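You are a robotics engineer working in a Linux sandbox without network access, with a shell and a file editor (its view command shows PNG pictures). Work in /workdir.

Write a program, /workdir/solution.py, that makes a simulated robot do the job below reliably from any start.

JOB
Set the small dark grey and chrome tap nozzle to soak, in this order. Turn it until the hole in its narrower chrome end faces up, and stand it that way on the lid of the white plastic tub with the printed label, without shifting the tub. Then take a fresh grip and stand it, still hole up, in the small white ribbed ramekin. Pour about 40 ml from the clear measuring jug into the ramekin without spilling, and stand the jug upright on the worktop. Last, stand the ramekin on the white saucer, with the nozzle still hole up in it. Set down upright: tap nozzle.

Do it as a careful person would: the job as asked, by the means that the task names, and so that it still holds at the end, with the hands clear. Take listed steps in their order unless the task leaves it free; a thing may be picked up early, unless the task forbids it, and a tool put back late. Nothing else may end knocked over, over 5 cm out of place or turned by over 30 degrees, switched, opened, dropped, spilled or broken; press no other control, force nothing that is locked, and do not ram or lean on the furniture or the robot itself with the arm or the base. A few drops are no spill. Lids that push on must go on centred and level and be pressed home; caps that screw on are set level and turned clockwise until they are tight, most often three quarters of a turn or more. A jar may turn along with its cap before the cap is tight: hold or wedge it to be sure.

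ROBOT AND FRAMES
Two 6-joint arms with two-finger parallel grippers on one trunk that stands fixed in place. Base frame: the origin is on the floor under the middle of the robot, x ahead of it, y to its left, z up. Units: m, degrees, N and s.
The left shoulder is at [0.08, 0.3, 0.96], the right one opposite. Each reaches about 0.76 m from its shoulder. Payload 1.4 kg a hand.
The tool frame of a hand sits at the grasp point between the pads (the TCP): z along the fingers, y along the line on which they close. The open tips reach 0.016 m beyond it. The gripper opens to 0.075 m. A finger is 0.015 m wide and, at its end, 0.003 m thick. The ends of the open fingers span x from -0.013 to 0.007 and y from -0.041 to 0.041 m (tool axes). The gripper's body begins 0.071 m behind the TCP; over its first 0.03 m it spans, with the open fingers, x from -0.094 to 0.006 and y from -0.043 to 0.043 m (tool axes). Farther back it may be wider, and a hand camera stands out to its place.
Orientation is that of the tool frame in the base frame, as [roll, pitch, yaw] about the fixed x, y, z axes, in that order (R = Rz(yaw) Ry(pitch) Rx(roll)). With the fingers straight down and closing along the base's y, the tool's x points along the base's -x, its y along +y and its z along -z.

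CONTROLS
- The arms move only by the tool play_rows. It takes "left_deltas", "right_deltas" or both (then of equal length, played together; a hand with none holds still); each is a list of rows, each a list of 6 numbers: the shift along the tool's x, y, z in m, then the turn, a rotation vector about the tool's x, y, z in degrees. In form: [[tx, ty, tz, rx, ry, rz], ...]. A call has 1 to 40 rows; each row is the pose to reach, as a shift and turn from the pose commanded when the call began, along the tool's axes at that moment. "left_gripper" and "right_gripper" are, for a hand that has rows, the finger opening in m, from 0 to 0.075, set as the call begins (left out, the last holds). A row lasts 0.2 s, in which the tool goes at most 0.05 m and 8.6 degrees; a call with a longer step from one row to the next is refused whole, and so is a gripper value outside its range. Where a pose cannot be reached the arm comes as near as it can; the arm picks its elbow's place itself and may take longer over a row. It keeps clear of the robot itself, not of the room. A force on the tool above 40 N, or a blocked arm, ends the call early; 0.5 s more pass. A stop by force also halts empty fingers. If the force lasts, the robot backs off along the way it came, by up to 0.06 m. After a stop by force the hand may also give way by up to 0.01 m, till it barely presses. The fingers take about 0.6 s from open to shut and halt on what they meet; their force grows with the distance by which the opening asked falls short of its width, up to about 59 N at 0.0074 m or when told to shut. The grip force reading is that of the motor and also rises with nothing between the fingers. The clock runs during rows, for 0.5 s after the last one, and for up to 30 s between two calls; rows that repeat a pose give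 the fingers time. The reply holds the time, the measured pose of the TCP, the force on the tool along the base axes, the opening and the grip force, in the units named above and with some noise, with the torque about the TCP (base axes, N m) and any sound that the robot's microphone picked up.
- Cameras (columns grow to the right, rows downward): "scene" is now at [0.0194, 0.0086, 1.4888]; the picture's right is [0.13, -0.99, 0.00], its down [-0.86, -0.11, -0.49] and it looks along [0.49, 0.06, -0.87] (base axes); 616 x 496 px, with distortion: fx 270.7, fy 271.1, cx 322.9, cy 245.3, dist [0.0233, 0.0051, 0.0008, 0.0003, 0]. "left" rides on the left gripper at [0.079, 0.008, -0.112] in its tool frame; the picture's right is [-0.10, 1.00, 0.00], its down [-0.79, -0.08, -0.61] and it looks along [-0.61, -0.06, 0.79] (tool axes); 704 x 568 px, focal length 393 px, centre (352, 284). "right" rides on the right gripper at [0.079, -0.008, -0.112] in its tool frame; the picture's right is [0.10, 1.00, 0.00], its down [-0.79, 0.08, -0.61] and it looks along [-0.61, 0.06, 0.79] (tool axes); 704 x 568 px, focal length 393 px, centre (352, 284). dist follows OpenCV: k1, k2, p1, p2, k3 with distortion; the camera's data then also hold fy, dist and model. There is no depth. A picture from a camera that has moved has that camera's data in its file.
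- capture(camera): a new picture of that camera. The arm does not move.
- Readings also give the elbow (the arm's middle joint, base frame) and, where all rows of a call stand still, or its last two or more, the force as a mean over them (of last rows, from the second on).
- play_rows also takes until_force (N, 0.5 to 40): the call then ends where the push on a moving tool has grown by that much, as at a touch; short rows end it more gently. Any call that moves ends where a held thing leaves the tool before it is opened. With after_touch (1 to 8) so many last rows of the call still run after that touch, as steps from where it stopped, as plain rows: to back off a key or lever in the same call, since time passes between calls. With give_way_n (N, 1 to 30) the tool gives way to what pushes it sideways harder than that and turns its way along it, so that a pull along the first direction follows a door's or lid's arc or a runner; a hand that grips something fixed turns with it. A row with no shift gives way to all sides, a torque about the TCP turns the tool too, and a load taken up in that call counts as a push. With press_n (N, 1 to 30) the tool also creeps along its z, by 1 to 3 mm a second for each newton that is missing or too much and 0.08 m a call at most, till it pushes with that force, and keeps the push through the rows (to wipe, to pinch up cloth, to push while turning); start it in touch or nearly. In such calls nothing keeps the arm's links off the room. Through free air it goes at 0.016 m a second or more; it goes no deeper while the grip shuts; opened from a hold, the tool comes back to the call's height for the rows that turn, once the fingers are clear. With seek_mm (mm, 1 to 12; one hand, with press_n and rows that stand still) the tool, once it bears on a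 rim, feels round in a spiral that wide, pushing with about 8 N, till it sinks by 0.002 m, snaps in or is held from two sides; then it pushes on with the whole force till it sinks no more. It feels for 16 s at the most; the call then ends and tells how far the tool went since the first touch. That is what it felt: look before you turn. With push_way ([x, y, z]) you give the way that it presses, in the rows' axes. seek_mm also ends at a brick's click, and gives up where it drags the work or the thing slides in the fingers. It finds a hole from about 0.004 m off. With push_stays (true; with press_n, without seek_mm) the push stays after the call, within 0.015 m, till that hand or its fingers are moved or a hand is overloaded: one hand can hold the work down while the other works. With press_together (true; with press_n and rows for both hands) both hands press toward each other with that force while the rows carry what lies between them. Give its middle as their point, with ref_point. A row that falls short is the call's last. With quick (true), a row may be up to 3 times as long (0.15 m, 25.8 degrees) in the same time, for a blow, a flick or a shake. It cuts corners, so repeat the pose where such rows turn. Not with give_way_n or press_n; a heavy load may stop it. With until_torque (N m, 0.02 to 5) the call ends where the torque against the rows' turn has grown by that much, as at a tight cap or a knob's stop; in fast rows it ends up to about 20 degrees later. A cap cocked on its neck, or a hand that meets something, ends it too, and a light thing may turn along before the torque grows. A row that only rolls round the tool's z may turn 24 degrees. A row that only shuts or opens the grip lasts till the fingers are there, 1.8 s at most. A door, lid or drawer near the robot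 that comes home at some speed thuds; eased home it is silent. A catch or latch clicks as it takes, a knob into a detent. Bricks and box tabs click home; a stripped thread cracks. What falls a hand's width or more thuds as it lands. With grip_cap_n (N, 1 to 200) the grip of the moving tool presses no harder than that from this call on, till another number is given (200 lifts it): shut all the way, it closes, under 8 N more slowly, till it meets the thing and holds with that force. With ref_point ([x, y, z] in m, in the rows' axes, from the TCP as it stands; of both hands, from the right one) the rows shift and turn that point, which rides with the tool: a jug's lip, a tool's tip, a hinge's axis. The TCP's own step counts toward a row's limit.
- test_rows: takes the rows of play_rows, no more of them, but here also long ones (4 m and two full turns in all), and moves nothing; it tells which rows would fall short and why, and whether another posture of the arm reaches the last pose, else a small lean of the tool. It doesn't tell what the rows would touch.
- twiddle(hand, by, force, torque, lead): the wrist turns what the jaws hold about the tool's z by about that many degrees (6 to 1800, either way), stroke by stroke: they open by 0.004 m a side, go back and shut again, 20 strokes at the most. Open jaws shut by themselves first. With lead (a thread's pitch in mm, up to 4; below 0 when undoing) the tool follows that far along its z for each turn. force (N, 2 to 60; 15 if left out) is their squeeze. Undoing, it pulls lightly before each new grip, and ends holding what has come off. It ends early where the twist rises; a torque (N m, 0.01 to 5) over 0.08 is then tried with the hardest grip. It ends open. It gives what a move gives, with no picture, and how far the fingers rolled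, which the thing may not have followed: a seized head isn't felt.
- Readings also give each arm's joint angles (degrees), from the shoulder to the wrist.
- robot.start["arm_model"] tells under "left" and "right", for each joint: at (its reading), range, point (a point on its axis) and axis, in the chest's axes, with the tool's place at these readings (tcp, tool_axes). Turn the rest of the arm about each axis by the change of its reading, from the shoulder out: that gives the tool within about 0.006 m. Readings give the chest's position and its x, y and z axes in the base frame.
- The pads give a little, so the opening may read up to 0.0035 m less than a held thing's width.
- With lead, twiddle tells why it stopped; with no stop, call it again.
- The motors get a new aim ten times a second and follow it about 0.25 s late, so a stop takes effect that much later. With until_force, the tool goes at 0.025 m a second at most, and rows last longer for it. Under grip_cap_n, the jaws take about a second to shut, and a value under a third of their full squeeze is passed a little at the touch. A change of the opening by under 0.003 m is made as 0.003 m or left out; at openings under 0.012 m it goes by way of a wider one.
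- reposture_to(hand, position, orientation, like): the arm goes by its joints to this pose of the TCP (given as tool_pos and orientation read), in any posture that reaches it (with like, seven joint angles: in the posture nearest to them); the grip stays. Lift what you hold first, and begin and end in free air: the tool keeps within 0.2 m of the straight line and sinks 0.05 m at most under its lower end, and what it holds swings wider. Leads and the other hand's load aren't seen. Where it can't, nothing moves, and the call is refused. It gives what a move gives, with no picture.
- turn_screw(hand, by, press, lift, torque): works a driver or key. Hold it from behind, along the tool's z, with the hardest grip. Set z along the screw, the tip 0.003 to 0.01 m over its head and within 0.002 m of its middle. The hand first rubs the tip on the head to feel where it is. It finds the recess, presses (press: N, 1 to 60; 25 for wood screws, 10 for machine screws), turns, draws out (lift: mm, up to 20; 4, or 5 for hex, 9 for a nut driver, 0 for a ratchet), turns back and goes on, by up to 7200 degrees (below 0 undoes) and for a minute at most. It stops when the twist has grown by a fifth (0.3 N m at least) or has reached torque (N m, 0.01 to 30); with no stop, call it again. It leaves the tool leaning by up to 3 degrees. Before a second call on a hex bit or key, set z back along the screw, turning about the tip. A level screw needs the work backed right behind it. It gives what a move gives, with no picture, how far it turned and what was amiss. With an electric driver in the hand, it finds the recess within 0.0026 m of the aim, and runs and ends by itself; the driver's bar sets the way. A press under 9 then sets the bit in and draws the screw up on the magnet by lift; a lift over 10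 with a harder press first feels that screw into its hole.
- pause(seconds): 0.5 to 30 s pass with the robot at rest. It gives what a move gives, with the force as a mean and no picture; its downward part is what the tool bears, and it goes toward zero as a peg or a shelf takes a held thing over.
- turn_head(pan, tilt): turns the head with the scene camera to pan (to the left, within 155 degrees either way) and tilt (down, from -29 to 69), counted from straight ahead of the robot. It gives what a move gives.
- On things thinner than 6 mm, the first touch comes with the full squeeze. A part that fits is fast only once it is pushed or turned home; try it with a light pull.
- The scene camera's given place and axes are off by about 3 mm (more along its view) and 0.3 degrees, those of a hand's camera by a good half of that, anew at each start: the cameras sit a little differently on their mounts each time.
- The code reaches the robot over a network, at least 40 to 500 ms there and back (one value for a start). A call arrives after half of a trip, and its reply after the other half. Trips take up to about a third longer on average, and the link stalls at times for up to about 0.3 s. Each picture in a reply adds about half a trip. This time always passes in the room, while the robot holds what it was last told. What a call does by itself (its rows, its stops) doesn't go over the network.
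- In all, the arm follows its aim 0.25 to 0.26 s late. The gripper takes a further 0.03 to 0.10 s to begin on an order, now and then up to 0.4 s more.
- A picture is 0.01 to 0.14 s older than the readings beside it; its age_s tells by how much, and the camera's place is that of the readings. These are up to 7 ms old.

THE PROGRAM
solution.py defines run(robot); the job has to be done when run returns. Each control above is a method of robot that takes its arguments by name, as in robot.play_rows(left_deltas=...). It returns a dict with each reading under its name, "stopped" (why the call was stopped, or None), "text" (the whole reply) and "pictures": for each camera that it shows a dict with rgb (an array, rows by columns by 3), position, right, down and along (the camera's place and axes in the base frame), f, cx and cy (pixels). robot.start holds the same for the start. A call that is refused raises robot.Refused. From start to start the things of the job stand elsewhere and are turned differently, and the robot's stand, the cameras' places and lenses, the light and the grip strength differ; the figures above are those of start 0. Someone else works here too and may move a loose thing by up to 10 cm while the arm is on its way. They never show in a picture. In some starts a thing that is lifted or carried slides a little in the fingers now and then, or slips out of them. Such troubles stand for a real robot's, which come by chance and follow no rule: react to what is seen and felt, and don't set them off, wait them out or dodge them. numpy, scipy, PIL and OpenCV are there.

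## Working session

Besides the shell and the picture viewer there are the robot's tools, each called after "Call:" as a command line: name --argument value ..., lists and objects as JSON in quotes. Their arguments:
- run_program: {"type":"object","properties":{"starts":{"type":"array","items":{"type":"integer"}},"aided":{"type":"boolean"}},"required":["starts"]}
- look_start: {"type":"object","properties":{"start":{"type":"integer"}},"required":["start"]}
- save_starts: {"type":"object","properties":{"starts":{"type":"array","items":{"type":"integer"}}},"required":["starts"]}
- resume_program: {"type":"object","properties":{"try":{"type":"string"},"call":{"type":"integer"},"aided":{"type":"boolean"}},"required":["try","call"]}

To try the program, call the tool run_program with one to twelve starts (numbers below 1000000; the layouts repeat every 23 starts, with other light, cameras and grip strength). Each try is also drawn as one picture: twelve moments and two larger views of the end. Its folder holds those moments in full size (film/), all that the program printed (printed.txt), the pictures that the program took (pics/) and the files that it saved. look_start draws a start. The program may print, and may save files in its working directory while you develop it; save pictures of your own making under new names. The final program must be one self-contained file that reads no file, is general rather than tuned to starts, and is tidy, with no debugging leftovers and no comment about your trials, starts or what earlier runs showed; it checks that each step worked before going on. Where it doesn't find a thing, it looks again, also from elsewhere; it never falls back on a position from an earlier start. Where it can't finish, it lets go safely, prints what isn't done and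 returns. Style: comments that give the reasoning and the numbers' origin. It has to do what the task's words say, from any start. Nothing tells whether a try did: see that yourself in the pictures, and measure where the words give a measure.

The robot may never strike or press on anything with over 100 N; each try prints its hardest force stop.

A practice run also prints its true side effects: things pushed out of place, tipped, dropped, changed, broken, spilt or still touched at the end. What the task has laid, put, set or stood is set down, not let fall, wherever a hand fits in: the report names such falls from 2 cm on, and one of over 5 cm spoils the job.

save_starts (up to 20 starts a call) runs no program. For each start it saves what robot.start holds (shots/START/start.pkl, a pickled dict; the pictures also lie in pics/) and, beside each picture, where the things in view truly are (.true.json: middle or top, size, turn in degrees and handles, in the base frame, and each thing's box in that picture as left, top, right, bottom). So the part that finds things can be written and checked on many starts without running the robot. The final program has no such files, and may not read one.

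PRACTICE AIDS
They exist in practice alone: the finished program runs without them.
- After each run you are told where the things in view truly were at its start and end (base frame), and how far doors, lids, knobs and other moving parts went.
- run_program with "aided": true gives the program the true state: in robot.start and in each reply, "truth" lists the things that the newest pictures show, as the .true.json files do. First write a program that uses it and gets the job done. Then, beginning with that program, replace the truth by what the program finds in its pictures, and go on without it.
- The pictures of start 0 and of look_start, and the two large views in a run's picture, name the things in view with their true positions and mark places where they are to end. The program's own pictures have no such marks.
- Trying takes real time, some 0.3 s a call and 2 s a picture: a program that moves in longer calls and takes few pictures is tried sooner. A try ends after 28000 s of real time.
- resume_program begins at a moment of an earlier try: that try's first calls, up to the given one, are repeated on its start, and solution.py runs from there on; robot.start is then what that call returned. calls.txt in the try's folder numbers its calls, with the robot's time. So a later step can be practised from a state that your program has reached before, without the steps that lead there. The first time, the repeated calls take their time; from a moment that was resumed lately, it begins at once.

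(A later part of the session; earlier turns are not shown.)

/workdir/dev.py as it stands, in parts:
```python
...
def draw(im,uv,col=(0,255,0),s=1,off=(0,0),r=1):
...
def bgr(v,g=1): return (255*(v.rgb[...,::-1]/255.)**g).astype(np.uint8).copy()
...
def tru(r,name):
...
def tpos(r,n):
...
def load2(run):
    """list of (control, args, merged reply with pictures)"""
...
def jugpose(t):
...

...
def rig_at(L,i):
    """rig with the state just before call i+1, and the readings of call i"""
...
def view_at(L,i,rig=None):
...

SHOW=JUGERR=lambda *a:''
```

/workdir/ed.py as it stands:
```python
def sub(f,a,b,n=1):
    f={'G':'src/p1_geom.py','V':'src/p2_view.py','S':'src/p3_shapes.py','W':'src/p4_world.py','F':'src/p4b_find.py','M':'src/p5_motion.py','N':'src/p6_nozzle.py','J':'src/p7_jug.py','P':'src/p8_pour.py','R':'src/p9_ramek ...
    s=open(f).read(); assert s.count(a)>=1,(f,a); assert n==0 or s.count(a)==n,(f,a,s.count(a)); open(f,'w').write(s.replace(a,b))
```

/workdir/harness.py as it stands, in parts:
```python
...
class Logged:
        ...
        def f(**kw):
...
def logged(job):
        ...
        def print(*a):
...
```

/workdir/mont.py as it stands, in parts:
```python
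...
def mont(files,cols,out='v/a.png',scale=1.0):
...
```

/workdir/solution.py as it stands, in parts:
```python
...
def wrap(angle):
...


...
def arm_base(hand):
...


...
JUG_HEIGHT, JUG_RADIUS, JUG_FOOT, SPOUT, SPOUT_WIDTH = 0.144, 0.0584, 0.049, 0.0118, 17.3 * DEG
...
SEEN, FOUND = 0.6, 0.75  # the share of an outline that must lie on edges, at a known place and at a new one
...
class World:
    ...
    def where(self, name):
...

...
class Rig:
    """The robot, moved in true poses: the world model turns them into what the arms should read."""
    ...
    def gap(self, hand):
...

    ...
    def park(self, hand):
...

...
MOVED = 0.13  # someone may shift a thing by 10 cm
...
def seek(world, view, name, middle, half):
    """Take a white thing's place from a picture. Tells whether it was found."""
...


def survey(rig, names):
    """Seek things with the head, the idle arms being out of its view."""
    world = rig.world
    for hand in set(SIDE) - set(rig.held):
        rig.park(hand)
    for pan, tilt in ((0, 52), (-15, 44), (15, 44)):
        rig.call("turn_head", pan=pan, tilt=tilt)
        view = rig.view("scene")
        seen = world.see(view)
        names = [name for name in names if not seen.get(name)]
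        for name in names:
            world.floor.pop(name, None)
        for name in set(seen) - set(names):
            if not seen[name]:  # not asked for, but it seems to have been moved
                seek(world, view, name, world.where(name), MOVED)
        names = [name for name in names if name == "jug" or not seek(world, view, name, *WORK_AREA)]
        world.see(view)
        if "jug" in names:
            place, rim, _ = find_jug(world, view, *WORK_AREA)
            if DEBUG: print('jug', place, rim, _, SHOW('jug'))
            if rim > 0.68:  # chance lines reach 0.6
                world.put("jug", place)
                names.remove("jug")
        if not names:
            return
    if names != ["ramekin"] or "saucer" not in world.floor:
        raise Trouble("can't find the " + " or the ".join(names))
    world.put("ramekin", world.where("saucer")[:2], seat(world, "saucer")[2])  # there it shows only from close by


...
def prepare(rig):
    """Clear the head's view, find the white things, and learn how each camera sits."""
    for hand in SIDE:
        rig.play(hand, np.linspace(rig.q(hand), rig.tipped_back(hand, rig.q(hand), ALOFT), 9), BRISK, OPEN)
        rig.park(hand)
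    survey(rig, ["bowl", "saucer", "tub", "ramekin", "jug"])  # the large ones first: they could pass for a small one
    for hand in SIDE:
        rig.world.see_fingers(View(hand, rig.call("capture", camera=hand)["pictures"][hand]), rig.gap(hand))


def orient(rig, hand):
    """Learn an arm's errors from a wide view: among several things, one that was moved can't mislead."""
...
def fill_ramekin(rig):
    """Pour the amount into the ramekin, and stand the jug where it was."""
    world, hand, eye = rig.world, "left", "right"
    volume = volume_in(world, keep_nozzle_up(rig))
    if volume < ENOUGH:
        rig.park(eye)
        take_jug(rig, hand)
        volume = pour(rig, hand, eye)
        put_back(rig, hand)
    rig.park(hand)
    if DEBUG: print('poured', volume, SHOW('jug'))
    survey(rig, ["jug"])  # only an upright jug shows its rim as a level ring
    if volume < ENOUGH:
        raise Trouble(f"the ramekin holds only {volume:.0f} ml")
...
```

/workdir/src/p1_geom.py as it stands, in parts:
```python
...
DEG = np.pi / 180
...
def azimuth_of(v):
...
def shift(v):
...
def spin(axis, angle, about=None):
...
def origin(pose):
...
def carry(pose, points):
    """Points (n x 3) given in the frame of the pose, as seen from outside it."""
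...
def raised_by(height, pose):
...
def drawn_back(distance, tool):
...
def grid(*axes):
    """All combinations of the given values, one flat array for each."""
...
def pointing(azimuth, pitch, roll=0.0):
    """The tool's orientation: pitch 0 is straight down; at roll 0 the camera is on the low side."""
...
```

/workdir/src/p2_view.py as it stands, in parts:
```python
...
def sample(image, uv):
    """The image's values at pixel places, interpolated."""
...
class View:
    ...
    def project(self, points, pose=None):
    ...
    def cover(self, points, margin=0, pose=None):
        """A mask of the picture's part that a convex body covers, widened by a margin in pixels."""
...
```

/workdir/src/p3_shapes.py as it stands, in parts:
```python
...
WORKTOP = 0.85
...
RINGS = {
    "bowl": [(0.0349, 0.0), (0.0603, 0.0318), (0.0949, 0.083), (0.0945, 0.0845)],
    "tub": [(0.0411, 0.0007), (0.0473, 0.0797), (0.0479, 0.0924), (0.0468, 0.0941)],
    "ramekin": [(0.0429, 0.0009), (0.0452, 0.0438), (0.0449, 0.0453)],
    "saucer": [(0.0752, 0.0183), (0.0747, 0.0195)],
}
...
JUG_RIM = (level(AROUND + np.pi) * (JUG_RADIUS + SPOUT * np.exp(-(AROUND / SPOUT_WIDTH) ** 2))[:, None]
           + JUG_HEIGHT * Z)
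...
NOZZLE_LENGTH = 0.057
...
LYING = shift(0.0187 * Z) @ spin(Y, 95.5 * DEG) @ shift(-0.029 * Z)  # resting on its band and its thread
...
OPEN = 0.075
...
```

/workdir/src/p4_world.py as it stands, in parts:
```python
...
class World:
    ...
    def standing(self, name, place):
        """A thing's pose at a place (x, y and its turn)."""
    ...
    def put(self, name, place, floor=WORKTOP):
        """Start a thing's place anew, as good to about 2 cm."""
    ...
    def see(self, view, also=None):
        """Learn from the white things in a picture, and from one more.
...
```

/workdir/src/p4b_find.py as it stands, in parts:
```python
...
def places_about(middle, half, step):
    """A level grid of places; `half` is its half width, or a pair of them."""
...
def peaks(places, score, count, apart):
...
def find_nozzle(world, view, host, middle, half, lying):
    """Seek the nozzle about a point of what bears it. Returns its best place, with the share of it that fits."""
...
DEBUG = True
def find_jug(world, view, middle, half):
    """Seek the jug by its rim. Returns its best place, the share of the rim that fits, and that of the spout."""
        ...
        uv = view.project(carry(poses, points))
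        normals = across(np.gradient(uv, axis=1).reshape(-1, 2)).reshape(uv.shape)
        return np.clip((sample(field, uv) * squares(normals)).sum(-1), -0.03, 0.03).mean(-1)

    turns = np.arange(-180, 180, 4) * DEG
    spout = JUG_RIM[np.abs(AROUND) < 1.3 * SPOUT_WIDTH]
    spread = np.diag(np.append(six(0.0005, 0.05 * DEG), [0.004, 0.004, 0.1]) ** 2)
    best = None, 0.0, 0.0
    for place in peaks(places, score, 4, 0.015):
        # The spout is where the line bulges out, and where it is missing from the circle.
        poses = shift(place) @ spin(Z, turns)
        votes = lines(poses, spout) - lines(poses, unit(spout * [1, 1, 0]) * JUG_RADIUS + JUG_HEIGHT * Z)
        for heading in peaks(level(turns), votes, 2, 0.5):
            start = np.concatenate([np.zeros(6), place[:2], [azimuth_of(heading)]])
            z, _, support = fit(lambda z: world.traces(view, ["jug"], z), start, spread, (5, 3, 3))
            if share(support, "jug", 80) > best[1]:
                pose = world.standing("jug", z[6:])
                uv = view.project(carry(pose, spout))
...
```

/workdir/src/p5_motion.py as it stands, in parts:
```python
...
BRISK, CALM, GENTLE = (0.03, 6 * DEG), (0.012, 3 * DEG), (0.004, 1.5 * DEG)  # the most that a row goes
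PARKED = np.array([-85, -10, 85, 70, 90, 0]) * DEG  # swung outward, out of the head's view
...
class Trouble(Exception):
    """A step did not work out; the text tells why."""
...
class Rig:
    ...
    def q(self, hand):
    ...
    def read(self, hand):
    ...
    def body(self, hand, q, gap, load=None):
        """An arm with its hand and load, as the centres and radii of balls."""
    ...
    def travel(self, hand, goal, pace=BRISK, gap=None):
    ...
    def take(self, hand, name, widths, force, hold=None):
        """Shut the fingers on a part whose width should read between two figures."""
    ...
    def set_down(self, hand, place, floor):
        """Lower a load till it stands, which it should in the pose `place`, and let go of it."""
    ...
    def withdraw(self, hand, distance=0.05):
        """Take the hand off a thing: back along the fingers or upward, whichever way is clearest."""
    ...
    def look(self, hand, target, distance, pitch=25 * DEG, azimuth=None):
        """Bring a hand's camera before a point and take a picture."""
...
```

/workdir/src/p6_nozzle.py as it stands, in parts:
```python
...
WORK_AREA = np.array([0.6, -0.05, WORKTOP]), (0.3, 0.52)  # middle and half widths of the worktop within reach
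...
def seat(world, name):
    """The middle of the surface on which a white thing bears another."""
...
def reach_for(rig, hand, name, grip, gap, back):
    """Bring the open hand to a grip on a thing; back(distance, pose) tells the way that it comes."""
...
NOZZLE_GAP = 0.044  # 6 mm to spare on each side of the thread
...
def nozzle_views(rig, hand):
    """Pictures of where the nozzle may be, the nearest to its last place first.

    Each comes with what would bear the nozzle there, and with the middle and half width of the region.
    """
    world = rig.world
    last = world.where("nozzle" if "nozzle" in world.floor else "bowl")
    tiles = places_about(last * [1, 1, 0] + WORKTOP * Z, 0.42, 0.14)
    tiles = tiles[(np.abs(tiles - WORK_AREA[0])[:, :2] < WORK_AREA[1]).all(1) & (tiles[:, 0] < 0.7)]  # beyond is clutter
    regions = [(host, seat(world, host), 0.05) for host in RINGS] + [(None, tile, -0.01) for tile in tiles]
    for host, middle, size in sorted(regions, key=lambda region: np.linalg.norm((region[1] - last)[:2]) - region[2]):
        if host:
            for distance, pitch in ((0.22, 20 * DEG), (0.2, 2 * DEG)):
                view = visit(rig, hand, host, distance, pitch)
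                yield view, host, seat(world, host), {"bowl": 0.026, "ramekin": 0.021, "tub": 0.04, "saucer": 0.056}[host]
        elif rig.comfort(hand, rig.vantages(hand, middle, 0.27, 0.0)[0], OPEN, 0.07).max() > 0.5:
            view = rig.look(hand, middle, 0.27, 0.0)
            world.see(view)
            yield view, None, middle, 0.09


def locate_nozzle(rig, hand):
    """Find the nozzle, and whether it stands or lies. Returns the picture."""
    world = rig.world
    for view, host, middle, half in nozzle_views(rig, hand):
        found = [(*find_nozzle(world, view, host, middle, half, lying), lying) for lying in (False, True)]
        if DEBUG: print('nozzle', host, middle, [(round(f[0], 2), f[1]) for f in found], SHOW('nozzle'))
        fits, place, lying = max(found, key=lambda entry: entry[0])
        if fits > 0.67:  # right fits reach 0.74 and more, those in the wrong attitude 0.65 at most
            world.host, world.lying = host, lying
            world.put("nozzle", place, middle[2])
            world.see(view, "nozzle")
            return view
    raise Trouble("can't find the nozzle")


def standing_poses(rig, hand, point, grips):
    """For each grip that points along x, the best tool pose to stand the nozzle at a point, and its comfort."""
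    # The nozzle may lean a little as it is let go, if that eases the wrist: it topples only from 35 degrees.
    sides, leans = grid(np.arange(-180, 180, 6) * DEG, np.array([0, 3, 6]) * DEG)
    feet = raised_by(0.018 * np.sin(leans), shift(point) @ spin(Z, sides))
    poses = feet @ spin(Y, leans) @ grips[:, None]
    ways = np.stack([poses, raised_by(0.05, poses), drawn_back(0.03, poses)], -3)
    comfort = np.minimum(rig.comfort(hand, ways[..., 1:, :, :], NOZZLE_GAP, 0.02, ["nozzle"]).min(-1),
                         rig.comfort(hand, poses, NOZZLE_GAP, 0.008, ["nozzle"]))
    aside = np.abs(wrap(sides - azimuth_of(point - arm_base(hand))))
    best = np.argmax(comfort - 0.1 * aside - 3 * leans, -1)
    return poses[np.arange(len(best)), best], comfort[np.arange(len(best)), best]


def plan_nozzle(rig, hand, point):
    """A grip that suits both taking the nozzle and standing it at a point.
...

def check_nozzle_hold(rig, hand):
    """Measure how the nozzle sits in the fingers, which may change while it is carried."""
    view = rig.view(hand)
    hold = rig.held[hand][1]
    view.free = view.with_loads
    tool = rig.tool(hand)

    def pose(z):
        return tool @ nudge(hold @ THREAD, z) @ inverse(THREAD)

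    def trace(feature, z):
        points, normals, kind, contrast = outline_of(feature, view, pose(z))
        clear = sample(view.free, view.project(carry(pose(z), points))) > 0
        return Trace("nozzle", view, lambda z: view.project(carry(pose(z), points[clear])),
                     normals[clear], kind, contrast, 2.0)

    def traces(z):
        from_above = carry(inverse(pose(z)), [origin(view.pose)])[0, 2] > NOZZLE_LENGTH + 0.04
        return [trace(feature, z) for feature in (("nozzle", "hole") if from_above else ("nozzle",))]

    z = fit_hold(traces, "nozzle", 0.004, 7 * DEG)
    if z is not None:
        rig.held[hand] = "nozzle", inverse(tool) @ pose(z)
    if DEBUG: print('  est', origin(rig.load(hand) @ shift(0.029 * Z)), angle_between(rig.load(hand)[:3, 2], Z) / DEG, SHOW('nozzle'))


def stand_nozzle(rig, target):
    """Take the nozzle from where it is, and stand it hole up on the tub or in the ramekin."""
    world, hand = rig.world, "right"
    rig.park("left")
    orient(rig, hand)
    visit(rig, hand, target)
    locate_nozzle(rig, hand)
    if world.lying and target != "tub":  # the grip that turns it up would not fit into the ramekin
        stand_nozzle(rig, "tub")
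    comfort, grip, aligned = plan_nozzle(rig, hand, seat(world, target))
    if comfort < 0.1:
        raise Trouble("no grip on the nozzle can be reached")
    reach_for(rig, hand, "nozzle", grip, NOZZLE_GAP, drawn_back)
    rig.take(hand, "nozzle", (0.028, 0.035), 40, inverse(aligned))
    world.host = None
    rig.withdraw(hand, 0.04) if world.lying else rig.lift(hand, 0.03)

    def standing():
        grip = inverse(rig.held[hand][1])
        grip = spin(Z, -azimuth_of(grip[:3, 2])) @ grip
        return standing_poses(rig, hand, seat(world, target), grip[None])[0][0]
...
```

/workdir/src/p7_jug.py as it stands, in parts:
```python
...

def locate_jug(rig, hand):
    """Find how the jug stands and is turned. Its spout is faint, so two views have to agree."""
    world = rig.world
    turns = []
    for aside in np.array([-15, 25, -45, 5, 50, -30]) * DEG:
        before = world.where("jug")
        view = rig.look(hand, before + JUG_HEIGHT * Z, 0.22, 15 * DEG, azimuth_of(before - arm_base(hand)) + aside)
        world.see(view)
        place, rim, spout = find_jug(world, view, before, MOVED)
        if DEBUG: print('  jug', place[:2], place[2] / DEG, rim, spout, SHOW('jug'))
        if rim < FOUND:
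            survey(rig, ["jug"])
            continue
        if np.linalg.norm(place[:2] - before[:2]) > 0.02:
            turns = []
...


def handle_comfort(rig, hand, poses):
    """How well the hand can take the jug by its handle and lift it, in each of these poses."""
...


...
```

```bash
cd /workdir && cat > x.py <<'EOF'
from ed import sub
s=open('src/p6_nozzle.py').read()
a=s.index('def locate_nozzle'); b=s.index("def standing_poses")
s=s[:a]+'''def locate_nozzle(rig, hand):
    """Find the nozzle, and whether it stands or lies. Returns the picture."""
    world = rig.world

    def best_fit(view, host, middle, half):
        found = [(*find_nozzle(world, view, host, middle, half, lying), lying) for lying in (False, True)]
        if DEBUG: print('nozzle', host, middle, [(round(f[0], 2), f[1]) for f in found], SHOW('nozzle'))
        return max(found, key=lambda entry: entry[0])

    for view, host, middle, half in nozzle_views(rig, hand):
        fits, place, lying = best_fit(view, host, middle, half)
        found = fits > 0.67  # right fits reach 0.74 and more, those in the wrong attitude 0.65 at most
        if host is None and fits > 0.55:  # gleams on the worktop may pass for it, but they don't stay put
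            middle = np.append(place[:2], WORKTOP)
            view = rig.look(hand, middle + 0.02 * Z, 0.2, 15 * DEG)
            world.see(view)
            fits, place, lying = best_fit(view, None, middle, 0.03)
            found = fits > 0.6 and np.linalg.norm(place[:2] - middle[:2]) < 0.01
        if found:
            world.host, world.lying = host, lying
            world.put("nozzle", place, middle[2])
            world.see(view, "nozzle")
            return view
    raise Trouble("can't find the nozzle")


'''+s[b:]
open('src/p6_nozzle.py','w').write(s)
sub('N','''    regions = [(host, seat(world, host), 0.05) for host in RINGS] + [(None, tile, -0.01) for tile in tiles]
''','''    regions = [(host, seat(world, host), 1.0 if host == world.host else 0.05) for host in RINGS]
    regions += [(None, tile, -0.01) for tile in tiles]
''')
sub('N','''def check_nozzle_hold''','''def free_nozzle(rig, hand):
    """Lay a nozzle whose thread can't be got at in the open, taking it by its band or by its two ends."""
    world = rig.world
    nozzle = world.pose("nozzle")
    around, slant, roll = grid(np.arange(-60, 61, 10) * DEG, np.arange(-40, 41, 10) * DEG, [0, np.pi])
    by_band = shift(0.01 * Z) @ pointing(around, np.pi / 2 + slant, roll) @ shift(-0.01 * Z)
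    by_ends = shift(NOZZLE_LENGTH / 2 * Z) @ pointing(around, np.pi / 2, roll + np.pi / 2) @ shift(-0.008 * Z)
    options = []
    for grips, width in ((by_band, 0.04), (by_ends, NOZZLE_LENGTH)):
        ways = drawn_back([0, 0.025, 0.05], (nozzle @ grips)[:, None])
        comfort = rig.comfort(hand, ways, width + 0.012, 0.005, ["nozzle"]).min(-1)
        best = np.argmax(comfort - 0.2 * (np.abs(around) + np.abs(slant)))
        options.append((comfort[best], grips[best], width))
    comfort, grip, width = max(options, key=lambda option: option[0])
    offsets = places_about(np.zeros(3), 0.2, 0.02)
    spots = origin(nozzle @ shift(0.029 * Z)) + offsets
    places = shift(spots) @ spin(Z, azimuth_of(nozzle[:3, 2])) @ shift([0, 0, WORKTOP - spots[0, 2]]) @ LYING
    room = world.room(spots[:, None], 0.03, ["nozzle", "worktop"]) / 0.05
    merit = np.minimum(rig.comfort(hand, places @ grip, width + 0.016, 0.005, ["nozzle"]), room)
    merit -= 2 * np.linalg.norm(offsets, axis=1) + (np.abs(spots[:, 0] - 0.52) > 0.1)  # off the edge and the clutter
    if DEBUG: print('free', [o[0] for o in options], offsets[merit.argmax()], merit.max(), room[merit.argmax()])
    if comfort < 0.1 or merit.max() < 0:
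        raise Trouble("no grip on the nozzle can be reached")
    reach_for(rig, hand, "nozzle", grip, width + 0.012, drawn_back)
    rig.take(hand, "nozzle", (width - 0.005, width + 0.004), 40)
    world.host = None
    rig.withdraw(hand, 0.04)
    rig.travel(hand, raised_by(0.04, places[merit.argmax()] @ grip), CALM)
    rig.set_down(hand, places[merit.argmax()], WORKTOP)


def check_nozzle_hold''')
sub('N','''    if comfort < 0.1:
        raise Trouble("no grip on the nozzle can be reached")
    reach_for(rig, hand, "nozzle", grip, NOZZLE_GAP, drawn_back)''','''    if comfort < 0.1 and world.lying:
        free_nozzle(rig, hand)
        locate_nozzle(rig, hand)
        comfort, grip, aligned = plan_nozzle(rig, hand, seat(world, target))
    if comfort < 0.1:
        raise Trouble("no grip on the nozzle can be reached")
    reach_for(rig, hand, "nozzle", grip, NOZZLE_GAP, drawn_back)''')
sub('N','''    if world.lying and target != "tub":  # the grip that turns it up would not fit into the ramekin
        stand_nozzle(rig, "tub")
''','''    if world.lying and target != "tub":  # the grip that turns it up would not fit into the ramekin
        stand_nozzle(rig, "tub")
''')
# jug: not a white bowl
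sub('F','for place in peaks(places, score, 4, 0.015):\n','''white = np.percentile(view.grey[view.free > 0], 95)
    for place in peaks(places, score, 6, 0.015):
        # A china bowl has such a rim too, but one can't see the dark worktop through it.
        inside = view.grey[view.cover(ring + place, -2) & view.free > 0]
        if DEBUG > 1: print('   jug?', place, np.mean(inside > 0.8 * white))
        if np.sum(inside > 0.8 * white) >= 0.5 * len(inside):
            continue
''')
EOF
python3 x.py; cat > t62.py <<'EOF'
from dev import *
import dev
dev.DEBUG=2
for d in sorted(glob.glob('runs/023*'))+sorted(glob.glob('runs/019*')):
    L,_=load2(d[5:]); i=[k for k,l in enumerate(L) if l[0]=='capture'][0]
    rig=rig_at(L,i); W=rig.world; W.floor.pop('jug',None); _,v=view_at(L,i,rig); W.see(v)
    print(d,tpos(L[0][2],'jug')); print(find_jug(W,v,*WORK_AREA))
EOF
python3 t62.py 2>&1 | awk '/jug\?/{printf "%s ", substr($NF,1,4); next} {print}'
```

```text
runs/023_start106 [0.489 0.195 0.922]
0.00 0.68 0.47 0.36 0.07 0.33 (array([ 0.5013,  0.1961, -2.9375]), 0.8416666666666667, np.float64(0.8666666666666667))
runs/023_start107 [0.477 0.241 0.922]
0.59 0.00 0.12 0.12 0.79 0.15 (array([0.4904, 0.2395, 2.87  ]), 0.8583333333333333, np.float64(0.9333333333333333))
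runs/023_start108 [0.479 0.277 0.922]
1.0 0.64 0.31 0.26 0.20 1.0 (array([ 0.8992,  0.4043, -0.1575]), 0.7166666666666667, np.float64(0.8666666666666667))
runs/023_start109 [0.531 0.289 0.922]
0.0 0.66 0.17 0.18 0.09 0.18 (array([ 0.5288,  0.3055, -1.6074]), 0.8833333333333333, np.float64(0.7333333333333333))
runs/023_start110 [0.431 0.349 0.922]
0.66 0.0 1.0 0.20 0.23 0.12 (array([ 0.8522,  0.2574, -0.689 ]), 0.7666666666666667, np.float64(0.9333333333333333))
runs/023_start111 [0.5   0.263 0.922]
0.0 0.67 0.21 1.0 0.25 0.0 (array([0.4893, 0.2771, 0.6168]), 0.9083333333333333, np.float64(0.5333333333333333))
runs/023_start112 [0.522 0.233 0.922]
0.0 0.67 0.08 0.33 0.96 0.13 (array([ 0.513 ,  0.2449, -1.2547]), 0.95, np.float64(0.7333333333333333))
runs/023_start113 [0.452 0.139 0.922]
0.00 0.70 0.79 0.20 0.24 0.78 (array([0.4478, 0.1214, 1.4712]), 0.9083333333333333, np.float64(1.0))
runs/023_start114 [0.463 0.276 0.922]
0.0 0.59 0.17 0.16 0.18 0.08 (array([0.4748, 0.2631, 2.7815]), 0.875, np.float64(1.0))
runs/023_start115 [0.507 0.323 0.922]
0.00 0.68 0.25 0.23 0.08 0.00 (array([ 0.5098,  0.3335, -1.4996]), 0.8416666666666667, np.float64(0.4666666666666667))
runs/023_start116 [0.458 0.299 0.922]
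0.67 0.0 0.21 1.0 0.18 0.82 (array([0.45  , 0.3162, 1.6825]), 0.8083333333333333, np.float64(0.8666666666666667))
runs/023_start117 [0.478 0.292 0.922]
0.0 0.60 0.26 0.31 0.0 0.70 (array([0.4638, 0.2848, 0.6449]), 0.8833333333333333, np.float64(1.0))
runs/019_start100 [0.441 0.333 0.922]
0.70 0.0 1.0 0.24 0.20 0.32 (array([0.425 , 0.3199, 1.0013]), 0.7333333333333333, np.float64(1.0))
runs/019_start101 [0.408 0.275 0.922]
0.67 0.0 0.01 0.10 1.0 0.07 (array([0.4168, 0.2898, 1.9552]), 0.75, np.float64(0.26666666666666666))
runs/019_start102 [0.486 0.221 0.922]
0.01 0.66 0.11 0.19 0.31 0.11 (array([ 0.4981,  0.2267, -2.7226]), 0.85, np.float64(0.8))
runs/019_start103 [0.472 0.28  0.922]
0.0 0.65 0.0 0.26 0.05 0.27 (array([ 0.4825,  0.2825, -2.7743]), 0.8333333333333334, np.float64(0.9333333333333333))
runs/019_start104 [0.446 0.282 0.922]
0.0 0.60 0.10 0.13 0.17 0.19 (array([ 0.44  ,  0.2953, -0.9328]), 0.8333333333333334, np.float64(0.4666666666666667))
runs/019_start105 [0.476 0.331 0.922]
0.0 0.65 0.20 0.07 0.26 0.08 (array([0.4898, 0.3272, 2.7901]), 0.9083333333333333, np.float64(1.0))
```

```bash
cd /workdir && head -3 runs/023_start110/dbg.txt runs/023_start108/dbg.txt; cat > t63.py <<'EOF'
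from dev import *
ims=[]
for d in ('023_start108','023_start110'):
    L,_=load2(d); i=[k for k,l in enumerate(L) if l[0]=='capture'][0]
    rig=rig_at(L,i); W=rig.world; W.floor.pop('jug',None); _,v=view_at(L,i,rig); W.see(v)
    t=tru(L[0][2],'measuring jug'); im=cv2.resize(bgr(v,.8),None,fx=1.5,fy=1.5,interpolation=cv2.INTER_CUBIC)
    im[cv2.resize(v.free,im.shape[1::-1])==0]//=2
    draw(im,v.project(carry(jugpose(t),JUG_RIM[::6])),(0,255,0),1.5); p=find_jug(W,v,*WORK_AREA)[0]; draw(im,v.project(carry(W.standing('jug',p),JUG_RIM[::3])),(0,0,255),1.5)
    ims.append(im)
mont(ims,2)
EOF
python3 t63.py
```

```text
==> runs/023_start110/dbg.txt <==
6 jug [0.4349 0.3407 2.1305] 0.8166666666666667 1.0 jug:[0.431, 0.349, 0.922] y124 t0
17 nozzle bowl [ 0.5009 -0.2984  0.857 ] [(0.36, array([ 0.4888, -0.3058,  0.0087])), (0.78, array([ 0.5048, -0.3005, -1.6755]))] nozzle:[0.505, -0.302, 0.876] y159 t95
17 plan 70.0 180.0 9.0 0.0 0.7071067811921239 1.0

==> runs/023_start108/dbg.txt <==
6 jug [ 0.4585 -0.5211  0.9738] 0.85 0.5333333333333333 jug:[0.479, 0.277, 0.922] y106 t0
17 nozzle bowl [ 0.5526 -0.1994  0.857 ] [(0.33, array([ 0.56  , -0.2111, -0.0079])), (0.82, array([ 0.5569, -0.2017, -1.6677]))] nozzle:[0.555, -0.202, 0.876] y159 t95
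17 plan 70.0 180.0 12.0 0.0 0.7071067811921239 1.0
```

View /workdir/v/a.png

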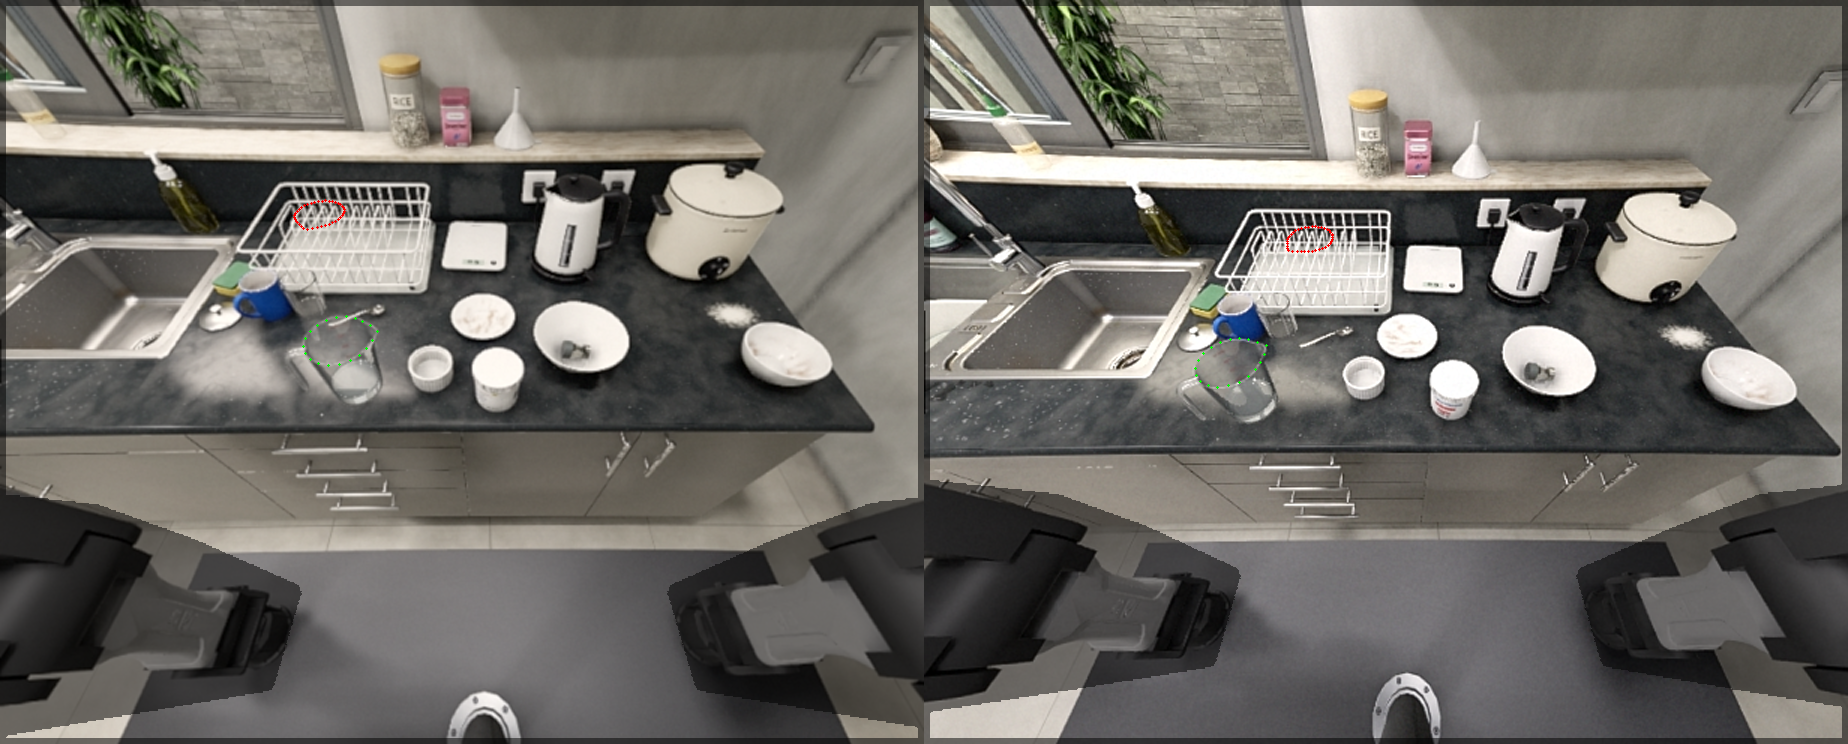

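```bash
cd /workdir && cat > t62.py <<'EOF'
from dev import *
import dev
dev.DEBUG=0
A=(np.array([.5,.2,WORKTOP]),(.2,.32))
for d in sorted(glob.glob('runs/023*'))+sorted(glob.glob('runs/019*')):
    L,_=load2(d[5:]); i=[k for k,l in enumerate(L) if l[0]=='capture'][0]
    rig=rig_at(L,i); W=rig.world; W.floor.pop('jug',None); _,v=view_at(L,i,rig); W.see(v)
    p,f,s=find_jug(W,v,*A); t=jugpose(tru(L[0][2],'measuring jug'))
    v.free&=1-v.cover(carry(t,JUG_RIM),5)
    p2,f2,s=find_jug(W,v,*A)
    print(d[-3:],((p[:2]-t[:2,3])*1e3).round(),round(f,2),'without',p2,round(f2,2))
EOF
python3 t62.py
```

```text
106 [-2. -3.] 0.84 without [0.6955 0.3923 2.0883] 0.64
107 [-1.  2.] 0.86 without [0.6593 0.4012 1.7948] 0.57
108 [211. 250.] 0.57 without [0.6935 0.5131 2.233 ] 0.57
109 [-2.  2.] 0.88 without [ 0.6556  0.401  -1.2364] 0.52
110 [-3.  2.] 0.71 without [ 0.5373  0.2133 -1.3872] 0.59
111 [-3.  2.] 0.91 without [0.687  0.4158 2.2219] 0.53
112 [-4. -2.] 0.95 without [0.6562 0.3541 1.7505] 0.56
113 [-3. -3.] 0.91 without [0.6311 0.3561 2.7357] 0.5
114 [-2. -8.] 0.88 without [0.6549 0.3898 1.8402] 0.5
115 [-3. -3.] 0.84 without [ 0.5777  0.2101 -1.399 ] 0.59
116 [-6.  3.] 0.81 without [ 0.6939  0.4297 -0.9573] 0.56
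117 [-3.  1.] 0.88 without [0.5782 0.1768 1.3265] 0.57
100 [-8. -1.] 0.73 without [0.6232 0.3945 2.9504] 0.56
101 [0. 3.] 0.75 without [0.5402 0.2133 2.3171] 0.62
102 [-1.  0.] 0.85 without [ 0.6578  0.3978 -1.1667] 0.53
103 [-3. -2.] 0.83 without [0.5776 0.2096 2.3656] 0.58
104 [-1. -0.] 0.83 without [0.5799 0.2112 1.3242] 0.53
105 [0. 1.] 0.91 without [ 0.58    0.2146 -1.3147] 0.57
```

```bash
cd /workdir && cat > t64.py <<'EOF'
from dev import *
import dev
dev.DEBUG=0; ims=[]
A=(np.array([.5,.25,WORKTOP]),(.2,.25))
for d in sorted(glob.glob('runs/023*'))+sorted(glob.glob('runs/019*')):
    L,_=load2(d[5:]); I=[k for k,l in enumerate(L) if l[0]=='capture' and l[1]['camera']=='left']
    if len(I)<2: continue
    i=I[1]
    rig,v=view_at(L,i); W=rig.world; W.floor.pop('jug',None); W.see(v)
    low=min((lambda b:(b[0][:,2]-b[1]).min())(rig.body('left',q,OPEN)) for q in np.linspace(PARKED,rig.q('left'),20))-WORKTOP
    t0=time.time(); p,f,s=find_jug(W,v,*A); t=jugpose(tru(L[0][2],'measuring jug')); dt=time.time()-t0
    vis=sample(v.free,v.project(carry(t,JUG_RIM))).mean(); ims.append(bgr(v,.8)[::-1,::-1])
    v.free&=1-v.cover(carry(t,JUG_RIM),9)
    p2,f2,s=find_jug(W,v,*A)
    print(d[-3:],'low',round(low,3),'vis',vis.round(2),p is not None and ((p[:2]-t[:2,3])*1e3).round(),round(f,2),'without',p2,round(f2,2),round(dt,1))
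mont(ims[:6],3,scale=.7)
EOF
python3 t64.py
```

```text
106 low 0.179 vis 0.0 [150. -86.] 0.51 without [0.6527 0.1129 0.0792] 0.51 0.5
107 low 0.181 vis 0.0 [ 162. -184.] 0.4 without [ 0.6535  0.0532 -0.8607] 0.4 0.5
108 low 0.186 vis 0.19 [172. -48.] 0.68 without [0.6551 0.2147 0.8144] 0.68 0.5
109 low 0.185 vis 0.0 False 0.0 without None 0.0 0.3
110 low 0.178 vis 0.0 [ 261. -191.] 0.76 without [ 0.7004  0.1455 -2.2331] 0.76 0.6
111 low 0.173 vis 0.0 [ 162. -169.] 0.39 without [ 0.6547  0.1062 -2.3926] 0.39 0.6
112 low 0.179 vis 0.0 [  94. -165.] 0.49 without [0.6106 0.0814 0.7662] 0.49 0.7
113 low 0.178 vis 0.39 [243. -60.] 0.62 without [0.6936 0.065  2.3013] 0.62 0.7
114 low 0.181 vis 0.0 [ 186. -123.] 0.4 without [0.6629 0.148  0.8046] 0.4 0.5
115 low 0.186 vis 0.0 [ 132. -180.] 0.62 without [0.6447 0.1562 0.8872] 0.62 0.5
116 low 0.177 vis 0.0 [ 208. -167.] 0.46 without [0.6637 0.1467 0.6794] 0.46 0.5
100 low 0.179 vis 0.0 [ 258. -216.] 0.61 without [0.6917 0.1048 2.2871] 0.61 0.6
101 low 0.178 vis 0.0 [ 161. -147.] 0.46 without [0.5777 0.1397 0.7396] 0.46 0.5
102 low 0.179 vis 0.28 [142. -60.] 0.68 without [0.6417 0.1662 0.8816] 0.68 0.5
103 low 0.176 vis 0.0 [ 172. -164.] 0.45 without [ 0.658   0.1209 -2.1352] 0.45 0.5
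104 low 0.18 vis 0.0 [ 216. -181.] 0.39 without [ 0.6569  0.1147 -0.747 ] 0.39 0.5
105 low 0.184 vis 0.0 False 0.0 without None 0.0 0.3
```

View /workdir/v/a.png

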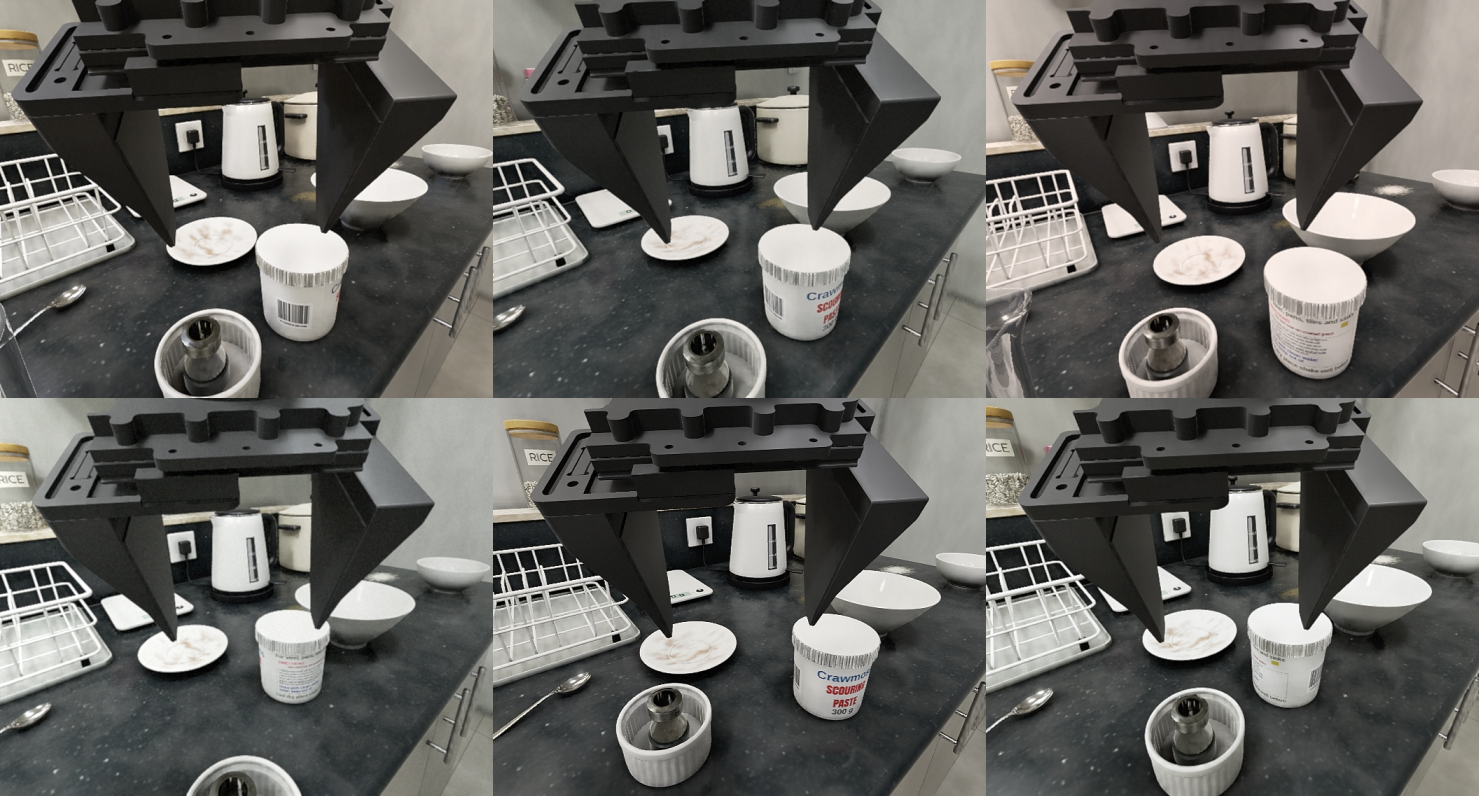

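```bash
cd /workdir && cat > x.py <<'EOF'
from ed import sub
sub('N','''        names = [name for name in names if name == "jug" or not seek(world, view, name, *WORK_AREA)]
        world.see(view)
        if "jug" in names:
            place, rim, _ = find_jug(world, view, *WORK_AREA)
            if DEBUG: print('jug', place, rim, _, SHOW('jug'))
            if rim > 0.68:  # chance lines reach 0.6
                world.put("jug", place)
                names.remove("jug")
''','''        names = [name for name in names if not seek(world, view, name, *WORK_AREA)]
        world.see(view)
''')
sub('N','"""Seek things with the head,','"""Seek white things with the head,')
sub('N','''    """Clear the head's view, find the white things, and learn how each camera sits."""''','''    """Clear the head's view, find the vessels, and learn how each camera sits."""''')
sub('N','"ramekin", "jug"])  # the large','"ramekin"])  # the large')
sub('N','''["pictures"][hand]), rig.gap(hand))
''','''["pictures"][hand]), rig.gap(hand))
    orient(rig, "left")
    sight_jug(rig, "left")
''')
s=open('src/p7_jug.py').read()
a=s.index('def locate_jug'); b=s.index("def handle_comfort")
s=s[:a]+'''def sight_jug(rig, hand, aside=0.0):
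    """Find the jug's rim from above: where it was last, or else wherever the arm could take it.

    Returns how the jug seems to be turned, and whether its spout showed well.
    """
    world = rig.world
    regions = [(arm_base(hand) * [1, 1, 0] + [0.42, y, WORKTOP], 0.34, 0.18) for y in (-0.05, -0.25, 0.15, -0.05)]
    if "jug" in world.floor:
        regions.insert(0, (world.where("jug"), 0.22, MOVED))
    for middle, distance, half in regions:
        view = rig.look(hand, middle + JUG_HEIGHT * Z, distance, 15 * DEG, azimuth_of(middle - arm_base(hand)) + aside)
        world.see(view)
        place, rim, spout = find_jug(world, view, middle, half)
        if DEBUG: print('  jug', distance, place, rim, spout, SHOW('jug'))
        if rim > FOUND:
            off = place - world.x[world.slot["jug"]]
            if np.linalg.norm(off[:2]) > 0.005 or abs(wrap(off[2])) > 6 * DEG:
                world.put("jug", place)
            world.see(view, "jug")
            return place, spout > 0.5
    raise Trouble("can't find the jug")


def locate_jug(rig, hand):
    """Find how the jug stands and is turned. Its spout is faint, so two views have to agree."""
    earlier = []
    for aside in np.array([-15, 25, -45, 5, 50, -30]) * DEG:
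        place, clear = sight_jug(rig, hand, aside)
        if clear:
            if any(np.linalg.norm((place - p)[:2]) < 0.02 and abs(wrap(place - p)[2]) < 6 * DEG for p in earlier):
                return
            earlier.append(place)
    raise Trouble("can't make out the jug's spout")


'''+s[b:]
open('src/p7_jug.py','w').write(s)
sub('J','Returns how the jug seems to be turned, and whether its spout showed well.','Returns its place, and whether its spout showed well.')
sub('J','''    world = rig.world
    orient(rig, hand)
    for _ in range(5):''','''    world = rig.world
    for _ in range(5):''')
sub('P','''    rig.park(hand)
    if DEBUG: print('poured', volume, SHOW('jug'))
    survey(rig, ["jug"])  # only an upright jug shows its rim as a level ring
''','''    rig.park(eye)
    sight_jug(rig, hand)  # only an upright jug shows its rim as a level ring
    rig.park(hand)
    if DEBUG: print('poured', volume, SHOW('jug'))
''')
sub('F','''white = np.percentile(view.grey[view.free > 0], 95)
    for place in peaks(places, score, 6, 0.015):
        # A china bowl has such a rim too, but one can't see the dark worktop through it.
        inside = view.grey[view.cover(ring + place, -2) & view.free > 0]
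        if DEBUG > 1: print('   jug?', place, np.mean(inside > 0.8 * white))
        if np.sum(inside > 0.8 * white) >= 0.5 * len(inside):
            continue
''','for place in peaks(places, score, 6, 0.015):\n')
EOF
python3 x.py; cat > e12.py <<'EOF'
def job(L):
    rig=Rig(L); prepare(rig)
    for y in (-.25,.15):
        m=arm_base('left')*[1,1,0]+[.42,y,WORKTOP]
        v=rig.look('left',m+JUG_HEIGHT*Z,.34,15*DEG); rig.world.see(v); print('  tile',y,find_jug(rig.world,v,m,.18))
run=logged(job)
EOF
cat src/p*.py harness.py e12.py > solution.py
```

```text
(no output)
```

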